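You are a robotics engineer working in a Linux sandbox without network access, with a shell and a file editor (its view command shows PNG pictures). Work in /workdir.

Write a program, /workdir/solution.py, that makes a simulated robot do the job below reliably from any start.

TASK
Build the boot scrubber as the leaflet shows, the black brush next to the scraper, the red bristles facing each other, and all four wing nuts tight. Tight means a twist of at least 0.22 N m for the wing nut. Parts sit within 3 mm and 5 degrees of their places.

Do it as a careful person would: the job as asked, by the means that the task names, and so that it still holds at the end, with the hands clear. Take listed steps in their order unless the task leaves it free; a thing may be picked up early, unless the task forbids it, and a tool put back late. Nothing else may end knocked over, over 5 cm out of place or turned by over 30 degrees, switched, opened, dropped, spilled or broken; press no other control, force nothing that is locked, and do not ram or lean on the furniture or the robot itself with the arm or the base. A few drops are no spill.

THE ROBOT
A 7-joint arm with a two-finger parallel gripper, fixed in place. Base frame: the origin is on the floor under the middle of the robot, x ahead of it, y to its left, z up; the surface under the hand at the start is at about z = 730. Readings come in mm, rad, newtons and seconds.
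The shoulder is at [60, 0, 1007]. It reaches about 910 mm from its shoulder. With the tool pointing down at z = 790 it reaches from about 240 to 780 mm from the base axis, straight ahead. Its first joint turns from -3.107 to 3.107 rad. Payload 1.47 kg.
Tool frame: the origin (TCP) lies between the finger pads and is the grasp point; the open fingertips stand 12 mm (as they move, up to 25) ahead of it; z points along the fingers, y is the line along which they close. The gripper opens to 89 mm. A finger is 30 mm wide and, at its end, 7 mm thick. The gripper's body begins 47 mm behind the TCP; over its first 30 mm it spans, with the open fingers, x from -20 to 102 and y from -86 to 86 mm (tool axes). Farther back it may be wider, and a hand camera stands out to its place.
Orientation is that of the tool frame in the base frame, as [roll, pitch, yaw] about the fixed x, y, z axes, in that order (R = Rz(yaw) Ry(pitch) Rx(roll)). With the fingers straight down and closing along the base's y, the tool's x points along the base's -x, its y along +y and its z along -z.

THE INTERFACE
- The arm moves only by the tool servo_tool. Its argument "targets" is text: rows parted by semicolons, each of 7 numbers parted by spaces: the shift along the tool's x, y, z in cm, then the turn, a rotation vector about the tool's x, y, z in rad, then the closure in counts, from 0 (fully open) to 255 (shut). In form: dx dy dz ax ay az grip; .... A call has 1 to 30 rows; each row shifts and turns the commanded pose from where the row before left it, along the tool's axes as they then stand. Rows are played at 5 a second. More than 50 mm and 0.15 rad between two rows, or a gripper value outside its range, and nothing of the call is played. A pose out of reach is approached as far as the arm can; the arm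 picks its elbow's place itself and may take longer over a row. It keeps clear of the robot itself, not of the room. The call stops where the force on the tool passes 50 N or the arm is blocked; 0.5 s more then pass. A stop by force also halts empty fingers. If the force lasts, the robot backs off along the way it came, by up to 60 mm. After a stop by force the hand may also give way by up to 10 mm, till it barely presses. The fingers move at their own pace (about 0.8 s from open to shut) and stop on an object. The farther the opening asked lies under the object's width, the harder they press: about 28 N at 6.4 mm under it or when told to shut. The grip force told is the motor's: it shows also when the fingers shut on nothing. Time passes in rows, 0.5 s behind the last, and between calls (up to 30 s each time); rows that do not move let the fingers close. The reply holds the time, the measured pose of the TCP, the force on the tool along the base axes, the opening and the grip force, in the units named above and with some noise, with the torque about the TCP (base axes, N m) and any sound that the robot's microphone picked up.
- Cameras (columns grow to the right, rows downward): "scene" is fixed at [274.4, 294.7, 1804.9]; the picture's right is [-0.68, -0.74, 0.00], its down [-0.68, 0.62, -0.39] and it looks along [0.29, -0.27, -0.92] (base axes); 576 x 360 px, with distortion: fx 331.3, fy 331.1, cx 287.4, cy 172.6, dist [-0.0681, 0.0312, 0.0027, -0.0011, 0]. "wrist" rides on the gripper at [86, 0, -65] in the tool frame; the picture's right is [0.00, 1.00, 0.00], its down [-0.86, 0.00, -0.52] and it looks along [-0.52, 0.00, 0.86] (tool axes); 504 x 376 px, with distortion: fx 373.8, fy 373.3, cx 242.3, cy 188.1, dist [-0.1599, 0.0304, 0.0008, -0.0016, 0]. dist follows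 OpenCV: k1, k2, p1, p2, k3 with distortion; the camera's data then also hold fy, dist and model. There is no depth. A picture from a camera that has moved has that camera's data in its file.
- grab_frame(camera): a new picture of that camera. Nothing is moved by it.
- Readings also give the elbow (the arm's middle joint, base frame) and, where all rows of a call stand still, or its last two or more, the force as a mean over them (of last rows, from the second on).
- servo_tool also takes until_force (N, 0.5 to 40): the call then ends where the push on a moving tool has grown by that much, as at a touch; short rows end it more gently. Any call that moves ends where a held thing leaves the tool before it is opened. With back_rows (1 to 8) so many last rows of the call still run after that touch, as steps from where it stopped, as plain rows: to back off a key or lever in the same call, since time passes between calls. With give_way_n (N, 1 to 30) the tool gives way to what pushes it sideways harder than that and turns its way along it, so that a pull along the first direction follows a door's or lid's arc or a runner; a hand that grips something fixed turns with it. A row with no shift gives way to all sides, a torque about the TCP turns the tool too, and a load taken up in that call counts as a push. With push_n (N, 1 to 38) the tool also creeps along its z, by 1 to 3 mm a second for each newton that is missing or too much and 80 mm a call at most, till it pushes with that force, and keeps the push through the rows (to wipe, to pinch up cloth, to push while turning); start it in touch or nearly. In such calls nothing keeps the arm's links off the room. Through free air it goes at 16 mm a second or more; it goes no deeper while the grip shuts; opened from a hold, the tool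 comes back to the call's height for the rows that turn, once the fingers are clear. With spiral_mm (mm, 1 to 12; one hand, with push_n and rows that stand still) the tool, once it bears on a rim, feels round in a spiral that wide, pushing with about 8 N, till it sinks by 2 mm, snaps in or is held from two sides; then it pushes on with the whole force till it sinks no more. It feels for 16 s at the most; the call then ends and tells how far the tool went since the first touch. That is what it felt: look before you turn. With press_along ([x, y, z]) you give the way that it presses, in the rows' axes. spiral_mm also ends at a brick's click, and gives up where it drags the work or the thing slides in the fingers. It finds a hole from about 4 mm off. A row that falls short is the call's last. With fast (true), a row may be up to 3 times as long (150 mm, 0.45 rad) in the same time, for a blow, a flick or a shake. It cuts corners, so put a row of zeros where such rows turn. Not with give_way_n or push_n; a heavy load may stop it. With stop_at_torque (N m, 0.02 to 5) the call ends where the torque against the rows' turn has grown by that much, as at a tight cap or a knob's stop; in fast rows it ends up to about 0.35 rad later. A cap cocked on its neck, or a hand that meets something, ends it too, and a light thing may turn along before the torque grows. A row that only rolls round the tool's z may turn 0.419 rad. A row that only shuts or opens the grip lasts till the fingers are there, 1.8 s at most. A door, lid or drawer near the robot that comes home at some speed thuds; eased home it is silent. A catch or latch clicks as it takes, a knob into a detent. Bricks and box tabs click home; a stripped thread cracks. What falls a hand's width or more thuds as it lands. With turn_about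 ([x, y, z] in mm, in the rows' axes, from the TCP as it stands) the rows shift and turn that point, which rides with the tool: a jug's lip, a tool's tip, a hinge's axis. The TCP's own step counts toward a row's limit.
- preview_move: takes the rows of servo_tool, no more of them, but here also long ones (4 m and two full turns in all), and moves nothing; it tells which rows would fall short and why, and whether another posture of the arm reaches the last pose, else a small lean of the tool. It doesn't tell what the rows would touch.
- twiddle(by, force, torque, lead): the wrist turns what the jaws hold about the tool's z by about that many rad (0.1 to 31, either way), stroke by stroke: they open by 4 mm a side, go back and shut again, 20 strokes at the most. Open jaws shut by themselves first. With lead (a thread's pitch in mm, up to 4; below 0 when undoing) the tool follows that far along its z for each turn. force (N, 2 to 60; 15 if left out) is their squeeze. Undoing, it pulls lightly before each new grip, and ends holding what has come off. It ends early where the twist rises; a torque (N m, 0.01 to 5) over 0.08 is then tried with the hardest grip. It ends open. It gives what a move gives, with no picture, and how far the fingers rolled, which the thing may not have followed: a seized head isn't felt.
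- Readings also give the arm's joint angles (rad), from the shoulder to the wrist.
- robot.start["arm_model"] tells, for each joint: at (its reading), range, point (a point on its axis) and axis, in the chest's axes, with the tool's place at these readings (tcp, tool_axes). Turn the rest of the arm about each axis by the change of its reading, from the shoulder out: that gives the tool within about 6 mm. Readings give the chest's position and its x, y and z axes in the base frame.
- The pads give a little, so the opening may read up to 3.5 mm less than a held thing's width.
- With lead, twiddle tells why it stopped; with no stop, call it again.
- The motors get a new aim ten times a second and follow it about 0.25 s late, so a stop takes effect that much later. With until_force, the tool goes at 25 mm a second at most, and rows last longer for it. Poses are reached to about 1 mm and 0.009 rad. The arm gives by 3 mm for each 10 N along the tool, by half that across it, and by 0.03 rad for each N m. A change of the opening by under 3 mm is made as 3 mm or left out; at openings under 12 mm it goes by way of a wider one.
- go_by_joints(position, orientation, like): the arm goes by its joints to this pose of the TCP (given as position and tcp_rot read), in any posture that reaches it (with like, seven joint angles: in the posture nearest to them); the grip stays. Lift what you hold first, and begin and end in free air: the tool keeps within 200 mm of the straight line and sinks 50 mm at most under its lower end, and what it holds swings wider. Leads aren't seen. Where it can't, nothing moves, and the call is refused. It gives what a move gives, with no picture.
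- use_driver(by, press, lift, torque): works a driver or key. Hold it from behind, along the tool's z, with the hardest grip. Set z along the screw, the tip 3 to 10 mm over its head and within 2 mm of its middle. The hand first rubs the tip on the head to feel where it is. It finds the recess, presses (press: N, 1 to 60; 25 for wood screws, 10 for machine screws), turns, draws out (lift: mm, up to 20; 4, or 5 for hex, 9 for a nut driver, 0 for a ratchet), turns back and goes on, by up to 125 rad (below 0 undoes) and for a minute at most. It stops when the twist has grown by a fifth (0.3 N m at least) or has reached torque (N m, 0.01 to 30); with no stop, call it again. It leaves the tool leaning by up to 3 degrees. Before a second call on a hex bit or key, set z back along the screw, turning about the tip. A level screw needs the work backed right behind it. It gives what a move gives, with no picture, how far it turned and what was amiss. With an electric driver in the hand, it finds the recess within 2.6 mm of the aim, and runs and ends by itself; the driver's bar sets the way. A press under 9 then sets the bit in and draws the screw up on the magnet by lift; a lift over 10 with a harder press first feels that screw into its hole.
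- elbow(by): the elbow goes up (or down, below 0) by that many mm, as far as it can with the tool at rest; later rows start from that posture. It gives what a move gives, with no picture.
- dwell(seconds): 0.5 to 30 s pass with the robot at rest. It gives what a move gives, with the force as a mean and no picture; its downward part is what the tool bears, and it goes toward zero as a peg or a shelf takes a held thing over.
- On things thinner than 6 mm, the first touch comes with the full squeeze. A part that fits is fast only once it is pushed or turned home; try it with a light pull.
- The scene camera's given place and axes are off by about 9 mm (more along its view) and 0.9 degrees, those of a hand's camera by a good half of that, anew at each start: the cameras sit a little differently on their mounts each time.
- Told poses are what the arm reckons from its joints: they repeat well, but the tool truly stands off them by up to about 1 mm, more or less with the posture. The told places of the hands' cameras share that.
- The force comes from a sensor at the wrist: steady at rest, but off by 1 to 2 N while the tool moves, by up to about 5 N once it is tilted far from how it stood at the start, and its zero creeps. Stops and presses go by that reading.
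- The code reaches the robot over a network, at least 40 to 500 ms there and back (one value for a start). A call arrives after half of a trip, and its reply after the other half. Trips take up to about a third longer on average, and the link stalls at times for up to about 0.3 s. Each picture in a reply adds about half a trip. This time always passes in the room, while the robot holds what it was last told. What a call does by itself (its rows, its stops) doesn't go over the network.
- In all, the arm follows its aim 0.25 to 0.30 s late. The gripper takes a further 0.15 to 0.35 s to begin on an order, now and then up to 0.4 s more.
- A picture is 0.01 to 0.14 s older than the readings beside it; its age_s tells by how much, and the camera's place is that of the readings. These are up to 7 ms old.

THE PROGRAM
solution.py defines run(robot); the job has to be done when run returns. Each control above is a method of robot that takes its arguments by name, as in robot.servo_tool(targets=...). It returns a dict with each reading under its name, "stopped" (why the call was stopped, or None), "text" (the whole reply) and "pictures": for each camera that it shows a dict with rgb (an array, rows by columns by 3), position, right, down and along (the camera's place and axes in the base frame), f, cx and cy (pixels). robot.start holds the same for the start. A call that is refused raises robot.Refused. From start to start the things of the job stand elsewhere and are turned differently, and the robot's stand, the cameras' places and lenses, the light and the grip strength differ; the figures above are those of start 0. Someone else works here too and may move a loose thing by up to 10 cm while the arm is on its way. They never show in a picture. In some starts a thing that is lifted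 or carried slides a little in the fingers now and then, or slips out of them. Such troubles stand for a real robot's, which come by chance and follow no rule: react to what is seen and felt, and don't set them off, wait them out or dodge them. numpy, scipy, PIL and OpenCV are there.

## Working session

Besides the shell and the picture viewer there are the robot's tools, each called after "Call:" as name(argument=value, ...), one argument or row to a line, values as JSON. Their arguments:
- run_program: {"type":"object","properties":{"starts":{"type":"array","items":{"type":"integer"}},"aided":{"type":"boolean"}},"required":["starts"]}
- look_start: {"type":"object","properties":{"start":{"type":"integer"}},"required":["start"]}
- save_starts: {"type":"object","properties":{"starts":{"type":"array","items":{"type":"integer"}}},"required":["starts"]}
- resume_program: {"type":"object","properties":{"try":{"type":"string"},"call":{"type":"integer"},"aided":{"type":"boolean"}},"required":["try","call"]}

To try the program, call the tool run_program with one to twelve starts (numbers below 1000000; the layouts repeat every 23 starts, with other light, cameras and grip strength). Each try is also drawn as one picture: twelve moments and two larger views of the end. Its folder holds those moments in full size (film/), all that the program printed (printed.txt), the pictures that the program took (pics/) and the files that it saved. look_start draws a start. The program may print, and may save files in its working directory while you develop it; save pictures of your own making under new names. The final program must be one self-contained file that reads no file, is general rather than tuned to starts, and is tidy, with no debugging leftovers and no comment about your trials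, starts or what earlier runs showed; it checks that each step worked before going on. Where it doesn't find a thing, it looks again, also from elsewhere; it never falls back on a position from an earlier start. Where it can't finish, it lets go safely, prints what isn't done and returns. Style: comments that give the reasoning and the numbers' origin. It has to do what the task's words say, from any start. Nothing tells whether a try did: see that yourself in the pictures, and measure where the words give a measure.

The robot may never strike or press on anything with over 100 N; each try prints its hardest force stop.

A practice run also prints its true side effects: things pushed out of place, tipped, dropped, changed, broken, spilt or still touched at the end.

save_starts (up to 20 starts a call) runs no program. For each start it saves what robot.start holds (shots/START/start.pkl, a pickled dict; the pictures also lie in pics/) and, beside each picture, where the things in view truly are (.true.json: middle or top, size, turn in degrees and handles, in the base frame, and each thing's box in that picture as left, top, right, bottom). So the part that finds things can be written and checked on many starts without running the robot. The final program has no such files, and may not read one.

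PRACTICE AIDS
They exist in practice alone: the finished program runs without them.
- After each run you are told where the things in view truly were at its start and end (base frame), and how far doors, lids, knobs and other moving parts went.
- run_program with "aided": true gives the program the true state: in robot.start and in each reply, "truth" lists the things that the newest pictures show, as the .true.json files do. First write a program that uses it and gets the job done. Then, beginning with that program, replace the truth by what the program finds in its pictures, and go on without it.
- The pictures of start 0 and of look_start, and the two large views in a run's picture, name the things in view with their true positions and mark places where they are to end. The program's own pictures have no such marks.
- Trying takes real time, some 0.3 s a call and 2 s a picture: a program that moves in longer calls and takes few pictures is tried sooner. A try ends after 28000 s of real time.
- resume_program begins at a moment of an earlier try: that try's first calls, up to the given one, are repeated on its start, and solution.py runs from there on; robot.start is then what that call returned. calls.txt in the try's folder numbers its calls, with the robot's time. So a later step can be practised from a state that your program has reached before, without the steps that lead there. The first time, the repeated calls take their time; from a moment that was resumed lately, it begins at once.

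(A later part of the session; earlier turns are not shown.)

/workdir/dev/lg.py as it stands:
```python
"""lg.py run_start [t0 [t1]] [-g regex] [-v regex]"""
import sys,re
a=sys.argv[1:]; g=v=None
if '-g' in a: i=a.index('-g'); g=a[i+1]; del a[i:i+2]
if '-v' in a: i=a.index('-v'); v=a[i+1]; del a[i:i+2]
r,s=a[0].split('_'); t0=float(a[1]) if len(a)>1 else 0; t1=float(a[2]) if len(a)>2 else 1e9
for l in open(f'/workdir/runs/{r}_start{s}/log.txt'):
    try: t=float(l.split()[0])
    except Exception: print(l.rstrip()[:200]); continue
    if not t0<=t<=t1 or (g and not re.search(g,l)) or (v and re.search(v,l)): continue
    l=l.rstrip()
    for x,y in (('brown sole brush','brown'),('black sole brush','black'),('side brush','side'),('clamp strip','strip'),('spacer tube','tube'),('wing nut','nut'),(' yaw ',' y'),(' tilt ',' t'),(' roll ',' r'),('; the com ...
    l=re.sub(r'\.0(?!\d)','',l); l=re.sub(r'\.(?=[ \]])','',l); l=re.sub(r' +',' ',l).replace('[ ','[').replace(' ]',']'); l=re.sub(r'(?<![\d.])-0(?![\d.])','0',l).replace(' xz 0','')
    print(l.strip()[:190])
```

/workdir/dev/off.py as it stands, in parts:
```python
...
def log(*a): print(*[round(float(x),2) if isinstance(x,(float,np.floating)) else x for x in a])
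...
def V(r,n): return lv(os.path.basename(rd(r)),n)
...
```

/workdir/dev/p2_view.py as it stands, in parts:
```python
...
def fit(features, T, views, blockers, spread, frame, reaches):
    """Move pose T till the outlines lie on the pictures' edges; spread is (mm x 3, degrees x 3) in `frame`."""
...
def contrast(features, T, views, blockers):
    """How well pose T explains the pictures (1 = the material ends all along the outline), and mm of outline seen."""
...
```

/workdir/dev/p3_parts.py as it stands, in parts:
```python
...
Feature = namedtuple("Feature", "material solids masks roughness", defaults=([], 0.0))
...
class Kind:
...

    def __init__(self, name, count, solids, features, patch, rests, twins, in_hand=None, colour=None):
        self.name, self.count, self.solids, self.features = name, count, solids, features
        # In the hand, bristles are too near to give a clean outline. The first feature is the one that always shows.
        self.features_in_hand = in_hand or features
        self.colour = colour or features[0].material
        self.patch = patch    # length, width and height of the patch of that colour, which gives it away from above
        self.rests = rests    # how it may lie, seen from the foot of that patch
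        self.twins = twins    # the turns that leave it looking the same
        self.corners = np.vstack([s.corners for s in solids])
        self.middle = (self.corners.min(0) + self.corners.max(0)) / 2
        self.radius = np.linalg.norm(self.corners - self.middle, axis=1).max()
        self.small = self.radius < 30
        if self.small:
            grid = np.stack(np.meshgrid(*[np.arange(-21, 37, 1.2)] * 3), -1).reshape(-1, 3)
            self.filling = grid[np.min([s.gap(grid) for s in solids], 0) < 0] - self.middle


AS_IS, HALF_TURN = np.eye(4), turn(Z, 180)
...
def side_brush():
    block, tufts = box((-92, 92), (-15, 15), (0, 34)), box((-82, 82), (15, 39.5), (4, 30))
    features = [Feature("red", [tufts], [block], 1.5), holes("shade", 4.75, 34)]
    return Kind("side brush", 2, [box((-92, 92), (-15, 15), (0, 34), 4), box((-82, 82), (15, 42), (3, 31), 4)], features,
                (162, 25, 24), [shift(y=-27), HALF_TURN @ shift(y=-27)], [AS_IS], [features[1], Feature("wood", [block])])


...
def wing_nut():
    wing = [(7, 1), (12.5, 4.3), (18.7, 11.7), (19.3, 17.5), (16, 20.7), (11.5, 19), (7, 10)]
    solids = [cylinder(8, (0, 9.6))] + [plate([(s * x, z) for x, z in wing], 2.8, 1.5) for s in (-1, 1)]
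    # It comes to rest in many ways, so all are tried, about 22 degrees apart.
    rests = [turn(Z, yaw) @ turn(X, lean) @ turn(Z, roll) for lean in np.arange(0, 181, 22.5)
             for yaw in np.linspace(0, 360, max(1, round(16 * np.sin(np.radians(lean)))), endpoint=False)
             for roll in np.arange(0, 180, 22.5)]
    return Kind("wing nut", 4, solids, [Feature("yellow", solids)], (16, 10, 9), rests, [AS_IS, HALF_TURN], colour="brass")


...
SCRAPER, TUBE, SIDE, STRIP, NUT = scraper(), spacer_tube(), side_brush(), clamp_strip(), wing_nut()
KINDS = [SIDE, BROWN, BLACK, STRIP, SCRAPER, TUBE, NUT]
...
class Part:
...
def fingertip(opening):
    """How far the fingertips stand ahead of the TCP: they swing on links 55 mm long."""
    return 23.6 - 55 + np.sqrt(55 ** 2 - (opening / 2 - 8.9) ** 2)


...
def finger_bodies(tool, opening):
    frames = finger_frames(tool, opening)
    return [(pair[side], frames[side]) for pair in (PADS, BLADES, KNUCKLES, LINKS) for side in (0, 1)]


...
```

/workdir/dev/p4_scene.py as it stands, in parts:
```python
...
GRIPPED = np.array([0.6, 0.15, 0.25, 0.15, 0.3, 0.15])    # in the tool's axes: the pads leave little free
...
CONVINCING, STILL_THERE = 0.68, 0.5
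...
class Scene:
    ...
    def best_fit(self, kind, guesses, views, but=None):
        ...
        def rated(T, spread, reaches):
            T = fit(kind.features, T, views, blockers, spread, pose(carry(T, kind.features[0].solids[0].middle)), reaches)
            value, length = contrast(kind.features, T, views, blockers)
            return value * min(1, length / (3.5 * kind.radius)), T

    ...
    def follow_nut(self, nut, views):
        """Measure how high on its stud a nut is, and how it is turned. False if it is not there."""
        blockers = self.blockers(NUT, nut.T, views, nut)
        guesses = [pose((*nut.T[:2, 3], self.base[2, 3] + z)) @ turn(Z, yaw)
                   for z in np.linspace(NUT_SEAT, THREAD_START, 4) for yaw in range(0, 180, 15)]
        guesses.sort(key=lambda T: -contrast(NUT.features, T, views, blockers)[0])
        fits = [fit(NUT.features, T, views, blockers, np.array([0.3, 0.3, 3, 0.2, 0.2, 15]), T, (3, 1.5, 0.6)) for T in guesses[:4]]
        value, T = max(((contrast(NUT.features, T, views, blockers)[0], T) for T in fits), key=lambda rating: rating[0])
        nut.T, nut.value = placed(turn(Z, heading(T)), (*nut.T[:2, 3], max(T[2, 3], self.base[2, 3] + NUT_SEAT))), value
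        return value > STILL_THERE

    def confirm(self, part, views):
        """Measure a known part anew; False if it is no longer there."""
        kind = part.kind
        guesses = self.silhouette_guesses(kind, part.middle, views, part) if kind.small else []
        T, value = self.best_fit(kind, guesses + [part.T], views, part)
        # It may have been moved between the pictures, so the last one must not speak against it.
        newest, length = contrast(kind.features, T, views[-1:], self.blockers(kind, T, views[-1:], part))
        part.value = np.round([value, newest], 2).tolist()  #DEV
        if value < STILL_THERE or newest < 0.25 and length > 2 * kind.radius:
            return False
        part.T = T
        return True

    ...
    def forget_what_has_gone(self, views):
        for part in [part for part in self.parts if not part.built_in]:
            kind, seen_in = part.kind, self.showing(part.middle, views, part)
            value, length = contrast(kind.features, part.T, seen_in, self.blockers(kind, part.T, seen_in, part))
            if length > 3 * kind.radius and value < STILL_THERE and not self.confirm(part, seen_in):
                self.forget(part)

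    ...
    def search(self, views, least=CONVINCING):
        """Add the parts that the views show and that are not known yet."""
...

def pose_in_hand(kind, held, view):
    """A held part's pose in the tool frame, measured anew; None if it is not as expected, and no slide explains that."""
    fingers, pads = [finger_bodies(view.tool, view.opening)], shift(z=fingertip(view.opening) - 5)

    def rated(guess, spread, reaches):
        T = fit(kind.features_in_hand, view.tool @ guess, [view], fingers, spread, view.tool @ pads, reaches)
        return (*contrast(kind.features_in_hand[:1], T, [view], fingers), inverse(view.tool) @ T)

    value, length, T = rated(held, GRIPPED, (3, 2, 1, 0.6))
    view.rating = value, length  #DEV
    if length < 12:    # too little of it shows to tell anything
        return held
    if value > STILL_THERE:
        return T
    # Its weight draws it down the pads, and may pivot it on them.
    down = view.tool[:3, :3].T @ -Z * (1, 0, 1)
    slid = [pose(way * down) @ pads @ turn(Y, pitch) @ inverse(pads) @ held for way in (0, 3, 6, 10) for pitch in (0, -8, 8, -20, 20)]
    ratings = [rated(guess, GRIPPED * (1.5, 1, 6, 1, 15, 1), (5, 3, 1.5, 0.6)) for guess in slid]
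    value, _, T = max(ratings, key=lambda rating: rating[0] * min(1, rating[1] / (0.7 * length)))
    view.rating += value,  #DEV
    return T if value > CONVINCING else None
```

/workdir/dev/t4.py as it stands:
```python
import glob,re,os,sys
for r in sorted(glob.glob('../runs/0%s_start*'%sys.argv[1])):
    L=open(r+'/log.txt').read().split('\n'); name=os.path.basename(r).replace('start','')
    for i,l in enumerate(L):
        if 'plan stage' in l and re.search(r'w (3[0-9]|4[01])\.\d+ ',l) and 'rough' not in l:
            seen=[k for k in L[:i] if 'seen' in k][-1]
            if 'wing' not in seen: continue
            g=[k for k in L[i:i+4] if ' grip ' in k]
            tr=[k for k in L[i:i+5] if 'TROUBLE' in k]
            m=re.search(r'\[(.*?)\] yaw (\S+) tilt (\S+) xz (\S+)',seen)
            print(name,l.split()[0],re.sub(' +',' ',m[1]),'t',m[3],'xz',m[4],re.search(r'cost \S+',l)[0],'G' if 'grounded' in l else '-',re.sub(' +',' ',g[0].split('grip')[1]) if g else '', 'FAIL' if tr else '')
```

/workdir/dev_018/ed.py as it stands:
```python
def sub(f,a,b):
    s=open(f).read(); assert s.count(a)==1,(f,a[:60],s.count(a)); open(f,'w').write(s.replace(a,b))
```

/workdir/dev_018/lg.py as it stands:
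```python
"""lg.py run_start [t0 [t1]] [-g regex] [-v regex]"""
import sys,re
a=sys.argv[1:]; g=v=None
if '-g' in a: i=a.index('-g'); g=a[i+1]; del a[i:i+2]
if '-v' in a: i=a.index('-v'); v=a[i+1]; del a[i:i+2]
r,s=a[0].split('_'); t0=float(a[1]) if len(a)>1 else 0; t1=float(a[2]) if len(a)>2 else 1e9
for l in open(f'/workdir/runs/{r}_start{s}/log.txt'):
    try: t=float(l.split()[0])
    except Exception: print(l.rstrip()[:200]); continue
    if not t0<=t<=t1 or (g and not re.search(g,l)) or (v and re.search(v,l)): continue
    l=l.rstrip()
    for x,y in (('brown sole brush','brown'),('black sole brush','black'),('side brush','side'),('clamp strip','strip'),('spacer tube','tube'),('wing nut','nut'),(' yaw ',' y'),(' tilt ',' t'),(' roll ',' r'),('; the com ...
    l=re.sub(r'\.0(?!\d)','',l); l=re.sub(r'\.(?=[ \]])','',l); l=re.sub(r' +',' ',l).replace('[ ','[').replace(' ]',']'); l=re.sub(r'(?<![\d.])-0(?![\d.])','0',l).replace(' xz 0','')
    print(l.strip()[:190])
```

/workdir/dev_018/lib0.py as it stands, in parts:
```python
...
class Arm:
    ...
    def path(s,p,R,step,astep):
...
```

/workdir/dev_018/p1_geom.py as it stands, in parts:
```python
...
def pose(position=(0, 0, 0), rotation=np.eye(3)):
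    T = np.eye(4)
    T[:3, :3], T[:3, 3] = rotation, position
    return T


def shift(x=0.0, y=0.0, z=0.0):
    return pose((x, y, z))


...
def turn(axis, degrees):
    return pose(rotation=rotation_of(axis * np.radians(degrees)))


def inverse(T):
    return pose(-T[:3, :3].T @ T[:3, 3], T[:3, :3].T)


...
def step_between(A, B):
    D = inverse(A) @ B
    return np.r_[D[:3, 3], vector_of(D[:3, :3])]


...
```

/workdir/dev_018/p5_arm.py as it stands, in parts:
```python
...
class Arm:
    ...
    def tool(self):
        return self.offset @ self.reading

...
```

```bash
cd /workdir/dev; python3 t4.py '1[68]' | cut -c1-140; awk '$2>844 && $2<853' ../runs/018_start7/trace.txt | cut -c1-200;  awk '$2>587 && $2<597' ../runs/018_start16/trace.txt | cut -c1-200
```

```text
016_12 599.8  444.5 -216.5 737.7 t 90 xz 0 cost 30.0 -  38.9 off [ 0. -0.1 -0.1] f [ 0. -0.2 -0.3] 
016_12 763.0  509.3 -136.9 748.6 t 91 xz 17 cost 34.5 G  37.9 off [ 0.1 0.7 -1. ] f [-1.8 0.6 4.8] 
016_12 961.0  452.1 -272.3 737.7 t 90 xz 17 cost 30.0 G  37.9 off [-0.5 0.5 -1.4] f [-0.8 0.2 3.8] 
016_6 612.7  453.8 -135.4 737.9 t 90 xz 17 cost 30.0 G  38.1 off [-0.3 0.6 -1.4] f [ 0.3 -0.4 4. ] 
016_6 799.0  447.6 -219. 738.2 t 91 xz 17 cost 30.0 G  38.1 off [-0.3 0.8 -1.6] f [ 0.4 -0.2 4. ] 
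016_6 1081.0  448.9 -263.2 738.  t 90 xz 17 cost 30.0 G  38.1 off [-0.6 -0.4 -1.4] f [-0.9 0.7 4.1] FAIL
016_6 1103.8  541.6 -230.1 749.4 t 90 xz 17 cost 50.0 G  38.1 off [ 0.7 0.1 -1.3] f [1.6 0. 2.2] 
016_9 730.0  435.2 -182.1 738.6 t 88 xz 1 cost 30.0 -  38.7 off [-0.9 0.5 -0.4] f [ 0.1 -0.1 0.3] 
016_9 981.7  471. -266.5 738.3 t 89 xz -1 cost 80.0 -  38.7 off [-0.1 -0.3 -0. ] f [ 0.4 -0.2 0.4] 
016_9 1165.4  451.5 -187.4 738.1 t 89 xz 18 cost 30.0 G  38.0 off [-0.7 -0.2 -1.3] f [0.6 0.1 3.8] 
016_9 1370.3  433.9 -337.4 738.2 t 90 xz -1 cost 30.0 -  38.7 off [-0.5 0.1 0.2] f [ 0.5 -0.2 0.5] 
018_10 442.3  450.8 -267.8 738.5 t 90 xz -0 cost 34.5 -  38.9 off [-0.3 -0.2 0.3] f [ 0. 0.3 -0.1] 
018_10 593.7  511.5 -166.3 749.4 t 92 xz 18 cost 64.5 G  38.0 off [ 0.3 -0.3 -1.1] f [-0.3 0.4 3. ] 
018_10 753.7  430.6 -388.7 738.9 t 90 xz 0 cost 30.0 -  38.9 off [ 0.1 -0.5 -0.1] f [-0.2 0. 0.3] 
018_10 909.8  512.1 -321.6 749.5 t 91 xz 18 cost 30.0 G  38.0 off [-0.5 -0.1 -0.8] f [-0.9 0.2 1.9] 
018_13 591.0  417.5 -261.8 738.7 t 91 xz 1 cost 30.0 -  38.9 off [-0.4 -0.6 -0.1] f [ 0. 0.1 -0.3] 
018_13 766.2  509. -245.5 749.5 t 90 xz 18 cost 30.0 G  38.0 off [-0.8 0. -1.2] f [0.5 0.3 2.5] 
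018_13 920.0  443.5 -354.9 738.6 t 90 xz -0 cost 30.0 -  38.9 off [ 0.2 -0.4 -0.2] f [ 0.2 0.2 -0.4] 
018_13 957.0  529.8 -383.2 749.6 t 91 xz 18 cost 30.0 G  38.0 off [ 0.4 0.2 -0.9] f [ 0.8 -0.1 2.5] 
018_15 447.3  429.3 -267.5 738.4 t 89 xz -0 cost 30.0 -  38.7 off [-0. 0.2 0.7] f [-0.3 -0.5 0.9] 
018_15 488.4  468.5 -195.5 738.3 t 89 xz -0 cost 30.0 -  38.7 off [-0.1 0.5 0.3] f [-0.4 -0.2 1.3] 
018_15 661.6  504.4 -280.1 749.5 t 89 xz -18 cost 30.0 G  38.1 off [ 0.6 0.5 -1.6] f [-0.4 -0.5 4.2] 
018_15 1006.1  443.1 -281.6 738.4 t 89 xz 18 cost 30.0 G  38.1 off [-0.1 -0.1 -1.2] f [-1.3 0.8 6.3] 
018_16 403.6  418.8 -250.9 737.7 t 90 xz -1 cost 30.0 -  38.8 off [-0.7 -0.3 -0.1] f [ 0.2 0. -0.2] 
018_16 587.7  441.2 -124.2 737.8 t 89 xz 17 cost 30.0 G  0.0 off [ 0.8 0.4 -1.6] f [ 0.6 -0.2 -0.3] FAIL
018_16 604.9  423.4 -346.8 738.  t 90 xz -1 cost 30.0 -  38.8 off [-0. 0.3 0. ] f [ 0.7 0. -0.2] 
018_16 862.5  422.4 -418.7 737.6 t 90 xz 0 cost 30.0 -  38.8 off [-0.5 0.4 -0.1] f [ 0.2 -0.2 0.4] 
018_2 546.1  439. -100.2 738.3 t 89 xz -0 cost 30.0 -  38.9 off [-0.1 -0.3 -0.6] f [-0.1 -0.2 -0.3] 
018_2 630.2 445.3 -24.4 738.2 t 90 xz 18 cost 30.0 G  37.9 off [ 0.4 -0.6 -1.3] f [-1.2 0. 4.3] 
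018_2 934.0  503.5 -252.1 749.2 t 90 xz -18 cost 30.0 G  38.4 off [ 0.2 -0.4 -1.2] f [-0.4 -0.1 3.4] 
018_2 1094.1  506.3 -313.9 749.1 t 90 xz 18 cost 30.0 G  0.0 off [-0.4 0.1 -1.2] f [0. 1. 3.3] FAIL
018_4 589.1  461.4 -161.7 738.4 t 91 xz 1 cost 50.0 -  38.7 off [-0.2 0.3 -0.3] f [ 0.1 -0.2 0.4] 
018_4 620.6  449.8 -105.6 738.1 t 89 xz 17 cost 50.0 G  38.0 off [-1.4 -0.6 -1.4] f [0.1 0.8 3.7] 
018_4 795.7  502.5 -322.6 749.3 t 91 xz 18 cost 30.0 G  38.0 off [-0.1 0.8 -1.4] f [1. 0.4 3.3] 
018_4 831.7  489.2 -376.8 741.1 t 73 xz -2 cost 30.0 G  38.7 off [ 0.6 0.1 -1.7] f [ 0.4 -0.6 3.1] FAIL
018_4 890.7  499. -459.8 749.  t 88 xz 17 cost 30.0 G  38.0 off [ 0.1 0.2 -1.7] f [ 0.9 -0.9 3.1] 
018_7 491.7  424.9 -121.9 738.4 t 90 xz 0 cost 30.0 -  38.8 off [-0.2 0.3 0.3] f [ 0.2 -0.4 0.3] 
018_7 673.4  477.8 -141.8 738.5 t 90 xz -0 cost 50.0 -  38.8 off [ 0.2 0. -0.1] f [ 0.1 -1.1 0.5] 
018_7 844.8  460.7 -231.9 738.5 t 89 xz 1 cost 30.0 G  25.2 off [-0.1 -0.6 -1.8] f [ 0.5 -0.7 0.5] FAIL
018_7 864.2  466.1 -291.3 738.8 t 88 xz -1 cost 30.0 G  10.8 off [-0.3 -0.4 -1.9] f [ 0.5 -0.6 0.3] FAIL
018_7 914.4  449.2 -154.4 738.2 t 89 xz 18 cost 30.0 G  38.0 off [-0.4 -0. -1.6] f [-0.5 -0.2 5.2] 
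018_7 1101.2  458.7 -301.1 738.4 t 89 xz 16 cost 50.0 G  38.0 off [-1.2 -0.4 -1.7] f [-0.6 -0.1 4. ] 
410 844.8 servo_tool 3 {} [458.8, -236.1, 785.5] f [0.3, -0.6, 0.4] t [0.09, 0.03, 0.0] w 51.2 0.1 q [-0.55, 0.28, 0.02, 2.27, -0.01, 0.59, 1.56]  []
411 846.4 servo_tool 4 {'until_force': 6} [458.5, -236.5, 767.7] f [0.4, -0.6, 0.7] t [0.09, 0.05, 0.01] w 51.2 0.1 q [-0.55, 0.33, 0.01, 2.27, -0.01, 0.55, 1.56]  []
412 848.6 servo_tool 11 {'until_force': 3} [458.4, -236.4, 763.6] f [0.0, -0.4, 0.7] t [0.1, 0.08, 0.01] w 51.2 0.0 q [-0.55, 0.34, 0.01, 2.27, -0.01, 0.53, 1.56] stopped in row 8: the force on the to
413 850.7 servo_tool 1 {} [458.7, -236.7, 764.0] f [0.5, -0.7, 0.5] t [0.11, 0.05, 0.01] w 25.2 27.4 q [-0.55, 0.34, 0.01, 2.27, -0.01, 0.53, 1.56]  []
414 852.0 servo_tool 1 {} [457.9, -236.1, 764.0] f [0.5, -0.5, 0.5] t [0.09, 0.06, 0.01] w 34.0 0.0 q [-0.55, 0.34, 0.01, 2.27, -0.01, 0.53, 1.56]  []
319 587.7 servo_tool 4 {} [433.7, -134.4, 784.8] f [0.5, -0.3, -0.2] t [0.03, 0.08, 0.0] w 50.5 0.1 q [-0.38, 0.12, 0.03, 2.51, -0.02, 0.52, 1.93]  []
321 590.3 servo_tool 6 {'until_force': 6} [433.7, -134.5, 757.7] f [0.8, 0.1, -0.3] t [-0.02, 0.13, 0.01] w 50.5 0.1 q [-0.37, 0.2, 0.02, 2.52, -0.02, 0.43, 1.95]  []
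322 592.5 servo_tool 11 {'until_force': 3} [433.7, -134.4, 752.5] f [0.7, -0.2, 0.0] t [0.04, 0.11, 0.01] w 50.5 0.1 q [-0.37, 0.21, 0.02, 2.52, -0.02, 0.41, 1.95] stopped in row 8: the force on the t
323 594.2 servo_tool 1 {} [432.7, -134.4, 754.1] f [0.6, -0.2, -0.3] t [0.04, 0.11, 0.0] w 0.0 17.3 q [-0.37, 0.21, 0.02, 2.52, -0.01, 0.42, 1.95] stopped in row 1: the held thing left the tool; the c
324 595.4 servo_tool 1 {} [433.3, -134.4, 755.0] f [1.1, -0.6, 0.6] t [0.04, 0.12, -0.01] w 9.5 0.1 q [-0.37, 0.2, 0.02, 2.52, -0.01, 0.42, 1.95]  []
```

```bash
cd /workdir/runs; for r in 0*_start*; do [ -f $r/log.txt ] && awk -v r=$r '/fetch/{f=$3" "$4} / grip /{g=$1} /left the tool|slipped/&&/TROUBLE/{print r,f,"grip",g,$1,$3,$4,$5,$6,$7,$8,$9,$10}' $r/log.txt; done | grep -v 'in recover' | cut -c1-150; grep -h "in hand" 01[2-8]*/log.txt | grep -v DOUBT | awk '{gsub(/\[ +/,"["); print}' | python3 -c "
import sys,re
for l in sys.stdin:
    m=re.search(r'in hand (\d+) +\[(.*?)\]',l); d=[float(x) for x in m[2].split()]
    if max(map(abs,d))>1.5: print(re.sub(' +',' ',l.strip())[:170])
"
```

```text
012_start20 black sole grip 138.1 139.8 a move was stopped (stopped in row 5:
013_start1 wing nut grip 495.8 599.1 turning was stopped (stopped in row 3: the
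013_start20 side brush grip 366.9 369.0 a move was stopped (stopped in row 5:
013_start20 wing nut grip 512.5 631.9 turning was stopped (stopped in row 3: the
013_start20 wing nut grip 680.6 781.5 turning was stopped (stopped in row 3: the
013_start20 wing nut grip 987.0 1095.5 turning was stopped (stopped in row 3: the
013_start3 wing nut grip 444.7 559.8 turning was stopped (stopped in row 2: the
016_start6 wing nut grip 1088.2 1092.3 a move was stopped (the held thing left
018_start10 black sole grip 117.7 122.1 it slipped in the fingers   
018_start2 wing nut grip 590.1 592.0 a move was stopped (stopped in row 5:
018_start2 wing nut grip 663.5 666.7 a move was stopped (the held thing left
018_start4 black sole grip 138.2 143.1 it slipped in the fingers   
018_start4 wing nut grip 875.6 879.1 a move was stopped (the held thing left
018_start8 black sole grip 168.4 169.9 a move was stopped (stopped in row 5:
018_start8 black sole grip 190.6 194.7 a move was stopped (the held thing left
119.2 in hand 16 [1.6 -0.2 0.2 -0. -0.3 -0.1] 0.79 w 41.2 black sole brush [405. -110.9 901.2] yaw 152 tilt 1 xz 1 | true [404.0, -109.0, 901.0] yaw 151.0 tilt 1
63.3 in hand 12 [1.8 -0.2 2.1 -0. 10.7 -0.2] 0.81 w 40.1 brown sole brush [684.3 -58.4 878.3] yaw 90 tilt 10 xz -10 | true [685.0, -60.0, 880.0] yaw -90.0 tilt 0
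425.7 in hand 62 [-4.7 0.2 8.3 -0. -7.7 0. ] 0.83 w 18.2 spacer tube [449.8 290. 891.4] yaw -91 tilt 172 xz -1 | true [448.0, 291.0, 899.0] yaw -31.0 tilt 0
48.0 in hand 10 [1.9 0. 0.1 -0. -0.1 0. ] 0.88 w 40.0 brown sole brush [683.4 -110.8 880.4] yaw 90 tilt 0 xz 0 | true [684.0, -109.0, 880.0] yaw -90.0 tilt 0
120.8 in hand 17 [1.7 -2.4 0.7 0.6 0.5 0.5] 0.92 w 39.2 black sole brush [404.5 -269.7 881.9] yaw 150 tilt 1 xz -0 | true [403.0, -270.0, 883.0] yaw -30.0 tilt 14
54.9 in hand 10 [1.9 0.1 -0. ] [0.59, 76.0] w 39.9 brown sole brush [683.7 -12.4 879.9] yaw 90 tilt 0 xz 0 | true [685.0, -12.0, 880.0] yaw -90.0 tilt 0
50.1 in hand 10 [2. 0.2 -0.1] [0.91, 76.0] w 40.0 brown sole brush [683.6 -111.4 879.5] yaw 90 tilt 0 xz 0 | true [685.0, -110.0, 880.0] yaw -90.0 tilt 0
60.2 in hand 12 [1.6 0.2 -0.2] [0.9, 84.0] w 40.0 brown sole brush [684.6 144. 880.4] yaw -90 tilt 1 xz 0 | true [685.0, 143.0, 880.0] yaw 90.0 tilt 0
55.6 in hand 10 [2.1 0.1 -0.1] [0.85, 76.0] w 40.0 brown sole brush [685.3 -60.4 880.1] yaw 90 tilt 0 xz 0 | true [685.0, -62.0, 880.0] yaw -90.0 tilt 0
54.2 in hand 10 [1.9 0.2 -0.2] [0.92, 76.0] w 40.0 brown sole brush [686.1 -61.3 879.9] yaw 90 tilt 0 xz 0 | true [685.0, -60.0, 879.0] yaw -90.0 tilt 0
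81.9 in hand 12 [1.8 0.1 0.1] [0.88, 68.0] w 40.0 brown sole brush [748.6 -60.6 881. ] yaw 90 tilt 0 xz 0 | true [747.0, -59.0, 880.0] yaw -90.0 tilt 0
52.9 in hand 10 [-3.3 9.9 -20. ] [0.36, 88.0, 1.0] w 40.0 brown sole brush [684.7 144.4 869.8] yaw -90 tilt 20 xz 20 | true [685.0, 143.0, 875.0] yaw 90.0 tilt 1
59.7 in hand 10 [1.6 0.2 -0.1] [0.92, 76.0] w 40.0 brown sole brush [686.7 -11.2 880.2] yaw 90 tilt 0 xz 0 | true [686.0, -10.0, 880.0] yaw -90.0 tilt 0
389.5 in hand 40 [-9. 4. 4.9] [0.43, 46.0, 0.84] w 18.5 spacer tube [450.9 190.5 915.4] yaw -124 tilt 175 xz -0 | true [448.0, 191.0, 925.0] yaw 83.0 tilt 0
511.5 in hand 66 [0.2 8.8 2.5] [0.28, 52.0, 1.0] w 57.3 side brush [683.9 220.1 869.8] yaw 180 tilt 2 xz -2 | true [682.0, 219.0, 877.0] yaw -90.0 tilt 4
```

```bash
cd /workdir/dev; grep -l "in hand 10  \[ *-3.3" ../runs/*/log.txt; R=$(grep -l "in hand 10  \[ *-3.3" ../runs/*/log.txt | sed 's|../runs/||; s|/log.txt||; s|start||'); python3 lg.py $R 40 110 | cut -c1-170; echo; python3 lg.py 018_8 100 260 | cut -c1-170
```

```text
../runs/016_start8/log.txt
42.1 seen 9 brown [633.3 -156.9 760.7] y91 t0 0.66 | [634 -159 760] y-90 t0
42.1 plan final y-89 t-5 r0 w 40 58 cost 5 -> [685 141.9 748.7] y90 t-5 r0
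47.7 grip 40 off [-0.2 0.1 0.1] f [0.2 0 0.4]
52.9 in hand 10 [-3.3 9.9 -20] [0.36 88 1] w 40 brown [684.7 144.4 869.8] y-90 t20 xz 20 | [685 143 875] y90 t1
57.3 touch at 2.75 f [-0.2 -0.2 1.1] t [-5 0 0]
63.1 spiral to [-0.5 2.1 -3.8] way 10.01 row 2: it sank and bears again or is held from two sides
63.1 lowered [-0.5 2.1 -3.8] drop 0 f [-0.3 0.1 0.7] stopped
69.5 pressed 0 0.83 f [-0.1 0 1.2]
81.6 base checked 0.94 [-0.1 -0.1 0 0 0 0]
81.6 fetch brown [705.9 -158.5 760.7] y89 t0 call 39
86.3 seen 14 brown [705.3 -158.5 760.7] y91 t0 0.74 | [706 -159 760] y-90 t0
86.3 plan final y-89 t10 r0 w 40 58 cost 10 -> [747 142.1 748.8] y90 t10 r0
91.7 grip 40 off [-0.3 0 -0.1] f [-0.1 0 0]
97.3 in hand 15 [-0.2 0.1 -0.1] [0.81 72] w 40 brown [741.1 140.8 901] y-90 t0 | [742 140 900] y90 t0
102.4 lowered [-0.2 -0.1 5.4] drop 3.91 f [0.2 -0.5 -0.6]
108.9 pressed 0 0.51 f [-0.1 -0.2 0.7]
108.9 fetch black [831.3 -183.2 756] y88 t23 call 54

102.2 pressed 0 0.91 f [-0.4 -0.2 1]
102.2 fetch black [831.5 -183.1 756] y88 t23 call 51
105.5 seen 15 black [830.7 -182.9 756.2] y88 t23 [0.75 0.75] | [831 -184 755] y-93 t24
117.7 seen 16 black [830.6 -183.4 756.2] y88 t23 [0.83 0.92] | [831 -184 755] y-93 t24
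117.7 shove y-2 t40 r0 [777.2 -225.1 771.9] [88.9 -3.8 0]
142.2 pushed [89.3 -3.5 -0.1] [0.3 -0.1 -0.2] None
144.6 fetch black [861.9 -189 755.9] y150 t6 xz 5 call 64
148.7 seen 18 black [876.9 -174.8 754.9] y129 t5 xz 5 [1 0.99] | [876 -174 749] y-52 t0
148.7 TROUBLE the hand cannot get at it
148.7 fetch black [876.9 -174.8 754.9] y129 t5 xz 5 call 68
158.8 seen 20 black [875.8 -173.1 750.1] y128 t0 [1 1] | [876 -174 749] y-52 t0
162.6 seen 21 black [875.8 -173.7 750.2] y128 t0 [0.89 0.82] | [876 -174 749] y-52 t0
162.6 plan stage y-60 t29 r-14 w 44 70 cost 165.2 rough -> [403.7 -118.8 730.7] y20 t29 r-14
168.4 grip 40.7 off [0.8 -0.1 -1] f [0.4 0.2 1.6]
169.9 TROUBLE a move was stopped (row 5: the held thing left the tool)
174.5 found black [886.3 -174.3 749.9] y118 t0 1 | [886 -175 749] y-63 t0
174.5 fetch black [886.3 -174.3 749.9] y118 t0 call 83
177.2 seen 23 black [885.8 -174.7 750.1] y118 t0 [1 1] | [886 -175 749] y-63 t0
184.7 seen 24 black [885.9 -174.6 750.3] y118 t0 [0.95 0.88] | [886 -175 749] y-63 t0
184.7 plan stage y-73 t28 r-20 w 44 70 cost 177.2 rough -> [403.7 -118.8 730.7] y6 t28 r-20
190.6 astray [1 -1 5.1] [-0.6 0.1 3.6] 1 {} False
190.6 grip 40 off [3.5 -2.1 -3.4] f [-0.6 0.1 3.6]
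192.3 SOUND ['heard: thud']
194.7 TROUBLE a move was stopped (the held thing left the tool)
197.8 found black [756 -203.7 761] y134 t0 1 | [755 -204 760] y-46 t0
197.8 fetch black [756 -203.7 761] y134 t0 call 97
200.7 seen 26 black [755.4 -203.7 761] y134 t0 [0.99 0.99] | [755 -204 760] y-46 t0
206.2 seen 27 black [755.3 -203.5 761.2] y134 t0 [0.97 0.95] | [755 -204 760] y-46 t0
206.2 plan final y-46 t10 r0 w 40 58 cost 10 -> [623 141.8 748.6] y90 t10 r0
211.5 grip 40 off [-0.2 -0.5 0.6] f [0 -0.1 0]
216.2 in hand 28 [-0.2 -0.1 0.1] [0.5 72] w 40 black [622.7 141.8 880.3] y-90 t0 | [623 141 877] y90 t1
221.5 lowered [0.1 -0.1 5.1] drop 4.7 f [-0.2 -0.4 1.8]
228 pressed 0 0.99 f [-0.1 -0.2 0.7]
228 fetch scraper [573.2 -158.6 765.4] y90 t0 call 114
233.7 seen 29 scraper [572.5 -158.6 765.1] y90 t0 [0.88 0.88] | [573 -159 766] y-90 t0
233.7 found nut [484.4 -161.7 744.1] y-40 t67 xz 44 0.8 | [484 -165 740] y-81 t154
233.7 plan final y90 t5 r0 w 4 22 cost 5 -> [575 141.7 748.6] y90 t5 r0
238.3 grip 4.1 off [0.4 0.1 -0.5] f [0.4 -0.1 0.5]
242.3 in hand 30 [-0.1 0 0] [0.9 130] w 4.1 scraper [574.9 139.9 884.6] y90 t0 | [575 139 885] y-90 t0
250 lowered [-0.1 -0.1 1.1] drop 0 f [0.2 -0.2 -1.5]
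255.8 pressed 0 1.16 f [-0.4 -0.4 1.2]
255.8 fetch tube [494 301 759.7] y-2 t0 call 131
259.4 seen 31 tube [493.5 301.3 759.7] y10 t0 [0.94 0.94] | [494 300 759] y146 t0
  File "solution.py", line 1947, in run
    job.build()
    ~~~~~~~~~^^
  File "solution.py", line 1935, in build
    self.carry_out(kind, seats)
    ~~~~~~~~~~~~~~^^^^^^^^^^^^^
  File "solution.py", line 1929, in carry_out
    self.persist(lambda: not self.empty(kind, seats) and not self.scene.slack_nuts(), lambda: self.attempt(kind, seats),
    ~~~~~~~~~~~~^^^^^^^^^^^^^^^^^^^^^^^^^^^^^^^^^^^^^^^^^^^^^^^^^^^^^^^^^^^^^^^^^^^^^^^^^^^^^^^^^^^^^^^^^^^^^^^^^^^^^^^^
                 ^^^^^^^^^^^^^^^^^^^^^^^^^^^^^^^^^^^^^^^^^^^^^^^^^^^^^^^^^^^
  File "solution.py", line 1926, in persist
    raise GiveUp(failure)
<run_path>.GiveUp: a side brush could not be built in
```

```bash
cd /workdir/dev; python3 - <<'E'
from ed import sub
sub('p3_parts.py','''[Feature("yellow", solids)], (16, 10, 9), rests, [AS_IS, HALF_TURN], colour="brass")''','''[Feature("yellow", solids), Feature("brass", solids)], (16, 10, 9), rests, [AS_IS, HALF_TURN],
                colour="brass", ample=150)''')
sub('p3_parts.py','''in_hand=None, colour=None):''','''in_hand=None, colour=None, ample=None):''')
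sub('p3_parts.py','''        self.small = self.radius < 30
''','''        self.ample = ample or 3.5 * self.radius    # mm of outline that have to show for a fit to count in full
        self.small = self.radius < 30
''')
sub('p3_parts.py','''[AS_IS], [features[1], Feature("wood", [block])])''','''[AS_IS], [features[1], Feature("wood", [block])], ample=230)''')
sub('p4_scene.py','''length / (3.5 * kind.radius)), T''','''length / kind.ample), T''')
sub('p4_scene.py','''length > 2 * kind.radius''','''length > 0.6 * kind.ample''')
sub('p4_scene.py','''length > 3 * kind.radius''','''length > 0.85 * kind.ample''')
sub('p4_scene.py','''((contrast(NUT.features, T, views, blockers)[0], T) for T in fits)''','''((contrast(NUT.features[:1], T, views, blockers)[0], T) for T in fits)''')
E
cat > t5.py <<'E'
from off import *
from multiprocessing import Pool
def one(a):
    r,n,slide=a; v=V(r,n); p=v.parts[0]
    t=min([t for t in v.truth if p.kind.name in t['name']],key=lambda t: np.linalg.norm(t['centre']-p.middle),default=None)
    if t is None or not p.held: return None
    H=pose_in_hand(p.kind,inverse(v.tool)@shift(z=slide)@p.T,v)
    if H is None: return p.kind.name,None,v.rating
    q=Part(p.kind,v.tool@H)
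    return p.kind.name,np.r_[np.linalg.norm((q.middle-p.middle)[:2]),(q.middle-p.middle)[2],np.degrees(np.linalg.norm(step_between(p.T,q.T)[3:]))],v.rating
jobs=[]
for r in sorted(glob.glob('../runs/01[68]_start*')):
    name=os.path.basename(r).replace('start',''); final=False
    for l in open(r+'/log.txt'):
        if ' plan ' in l: final='final' in l
        if (m:=re.search(r'in hand (\d+)',l)) and final and not (name=='018_8' and 65<int(m[1])<77) and (name,m[1]) not in (('016_8','10'),('018_8','28')): jobs.append((name,int(m[1])))
for slide in map(float,sys.argv[1:]):
    with Pool(2) as P: R=P.map(one,[j+(slide,) for j in jobs])
    print('slide',slide)
    for k in KINDS:
        A=[(j,a) for j,a in zip(jobs,R) if a and a[0]==k.name]; E=np.array([a[1] for j,a in A if a[1] is not None]).reshape(-1,3)
        print('  %-17s n %d doubt %d'%(k.name,len(A),len(A)-len(E)),'xy>1:',(E[:,0]>1).sum(),'z>2:',(abs(E[:,1])>2).sum(),'rot>2:',(E[:,2]>2).sum(),'max',abs(E).max(0,initial=0).round(1))
E
time OMP_NUM_THREADS=1 python3 t5.py 0 5
```

```text
slide 0.0
  side brush        n 21 doubt 0 xy>1: 0 z>2: 0 rot>2: 0 max [0.3 0.3 0.3]
  brown sole brush  n 23 doubt 0 xy>1: 0 z>2: 0 rot>2: 0 max [0.9 0.1 0.2]
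  black sole brush  n 12 doubt 1 xy>1: 0 z>2: 0 rot>2: 0 max [0.1 0.  0.1]
  clamp strip       n 33 doubt 0 xy>1: 0 z>2: 0 rot>2: 0 max [0.6 0.4 0.6]
  scraper           n 11 doubt 1 xy>1: 0 z>2: 0 rot>2: 0 max [0.1 0.1 0.1]
  spacer tube       n 44 doubt 0 xy>1: 0 z>2: 0 rot>2: 0 max [0.2 0.2 0.1]
  wing nut          n 40 doubt 2 xy>1: 0 z>2: 0 rot>2: 0 max [0.3 0.1 0.1]
slide 5.0
  side brush        n 21 doubt 0 xy>1: 0 z>2: 1 rot>2: 0 max [0.9 2.5 1.7]
  brown sole brush  n 23 doubt 0 xy>1: 2 z>2: 23 rot>2: 1 max [2.4 5.2 8.4]
  black sole brush  n 12 doubt 0 xy>1: 0 z>2: 12 rot>2: 0 max [0.8 5.1 0.1]
  clamp strip       n 33 doubt 6 xy>1: 6 z>2: 4 rot>2: 2 max [2.1 4.8 3.2]
  scraper           n 11 doubt 0 xy>1: 0 z>2: 11 rot>2: 0 max [0.4 5.  0.1]
  spacer tube       n 44 doubt 4 xy>1: 10 z>2: 4 rot>2: 18 max [3.2 4.9 8.2]
  wing nut          n 40 doubt 2 xy>1: 9 z>2: 11 rot>2: 10 max [1.7 5.  5. ]
real	0m41.575s
user	1m14.147s
sys	0m0.392s
```

```bash
cd /workdir/dev; python3 - <<'E'
s=open('p4_scene.py').read()
i=s.index('def pose_in_hand')
s=s[:i]+'''def pose_in_hand(kind, held, view):
    """A held part's pose in the tool frame, measured anew; None if it is not as expected, and no slide explains that."""
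    fingers, pads = [finger_bodies(view.tool, view.opening)], shift(z=fingertip(view.opening) - 5)
    down = view.tool[:3, :3].T @ -Z * (1, 0, 1)
    expected = contrast(kind.features_in_hand[:1], view.tool @ held, [view], fingers)[1]
    view.rating = expected,  #DEV
    if expected < 12:    # too little of it shows to tell anything
        return held

    def rated(slide, pitch):
        guess = view.tool @ pose(slide * down) @ pads @ turn(Y, pitch) @ inverse(pads) @ held
        spread = GRIPPED * (1, 1, 3 if slide else 1, 1, 10 if pitch else 1, 1)
        T = fit(kind.features_in_hand, guess, [view], fingers, spread, view.tool @ pads, (3, 2, 1, 0.6))
        value, length = contrast(kind.features_in_hand[:1], T, [view], fingers)
        return value * min(1, length / (0.7 * expected)) - 0.06 * bool(slide) - 0.005 * slide, inverse(view.tool) @ T

    # Its weight may draw it down the pads, and may pivot it on them; the simplest explanation that fits is taken.
    for pitches, least in (((0,), STILL_THERE), ((-6, 6, -15, 15), CONVINCING)):
        value, T = max((rated(slide, pitch) for slide in (0, 2.5, 5, 7.5, 10) for pitch in pitches), key=lambda rating: rating[0])
        view.rating += value,  #DEV
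        if value > least:
            return T
    return None
'''
open('p4_scene.py','w').write(s)
E
time OMP_NUM_THREADS=1 python3 t5.py 0 3 5 8
```

```text
slide 0.0
  side brush        n 21 doubt 0 xy>1: 0 z>2: 0 rot>2: 0 max [0.3 0.3 0.3]
  brown sole brush  n 23 doubt 0 xy>1: 0 z>2: 0 rot>2: 0 max [0.9 0.1 0.2]
  black sole brush  n 12 doubt 1 xy>1: 0 z>2: 0 rot>2: 0 max [0.1 0.  0.1]
  clamp strip       n 33 doubt 0 xy>1: 0 z>2: 0 rot>2: 0 max [0.6 0.4 0.6]
  scraper           n 11 doubt 1 xy>1: 0 z>2: 1 rot>2: 0 max [0.7 7.1 0.2]
  spacer tube       n 44 doubt 0 xy>1: 0 z>2: 0 rot>2: 0 max [0.9 1.1 0.1]
  wing nut          n 40 doubt 2 xy>1: 0 z>2: 0 rot>2: 0 max [0.3 0.1 0.1]
slide 3.0
  side brush        n 21 doubt 0 xy>1: 0 z>2: 17 rot>2: 0 max [0.5 2.6 0.8]
  brown sole brush  n 23 doubt 0 xy>1: 2 z>2: 18 rot>2: 0 max [1.1 4.4 0.1]
  black sole brush  n 12 doubt 0 xy>1: 1 z>2: 12 rot>2: 0 max [1.  3.  0.1]
  clamp strip       n 33 doubt 2 xy>1: 0 z>2: 3 rot>2: 0 max [0.6 2.7 0.6]
  scraper           n 11 doubt 0 xy>1: 0 z>2: 11 rot>2: 0 max [0.4 7.3 0.2]
  spacer tube       n 44 doubt 1 xy>1: 0 z>2: 4 rot>2: 0 max [0.9 3.  0.1]
  wing nut          n 40 doubt 2 xy>1: 12 z>2: 16 rot>2: 0 max [2.1 3.  0.1]
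slide 5.0
  side brush        n 21 doubt 0 xy>1: 0 z>2: 0 rot>2: 0 max [0.4 1.7 0.3]
  brown sole brush  n 23 doubt 0 xy>1: 1 z>2: 10 rot>2: 0 max [1.  5.2 0.1]
  black sole brush  n 12 doubt 0 xy>1: 0 z>2: 10 rot>2: 0 max [0.6 5.  0.1]
  clamp strip       n 33 doubt 2 xy>1: 0 z>2: 0 rot>2: 0 max [0.9 0.9 0.3]
  scraper           n 11 doubt 0 xy>1: 0 z>2: 9 rot>2: 0 max [0.5 5.2 0.1]
  spacer tube       n 44 doubt 0 xy>1: 0 z>2: 0 rot>2: 0 max [0.8 1.8 0.1]
  wing nut          n 40 doubt 2 xy>1: 1 z>2: 1 rot>2: 0 max [1.  5.  0.1]
slide 8.0
  side brush        n 21 doubt 0 xy>1: 0 z>2: 2 rot>2: 0 max [0.5 2.5 0.6]
  brown sole brush  n 23 doubt 0 xy>1: 0 z>2: 15 rot>2: 0 max [0.9 8.  0.1]
  black sole brush  n 12 doubt 1 xy>1: 0 z>2: 9 rot>2: 0 max [0.7 8.  0.1]
  clamp strip       n 33 doubt 2 xy>1: 0 z>2: 0 rot>2: 0 max [0.6 0.9 0.4]
  scraper           n 11 doubt 0 xy>1: 0 z>2: 7 rot>2: 0 max [0.5 7.9 0.1]
  spacer tube       n 44 doubt 2 xy>1: 0 z>2: 1 rot>2: 0 max [0.8 2.3 0.1]
  wing nut          n 40 doubt 2 xy>1: 14 z>2: 3 rot>2: 0 max [1.1 2.4 0.1]
real	0m50.004s
user	1m35.738s
sys	0m0.408s
```

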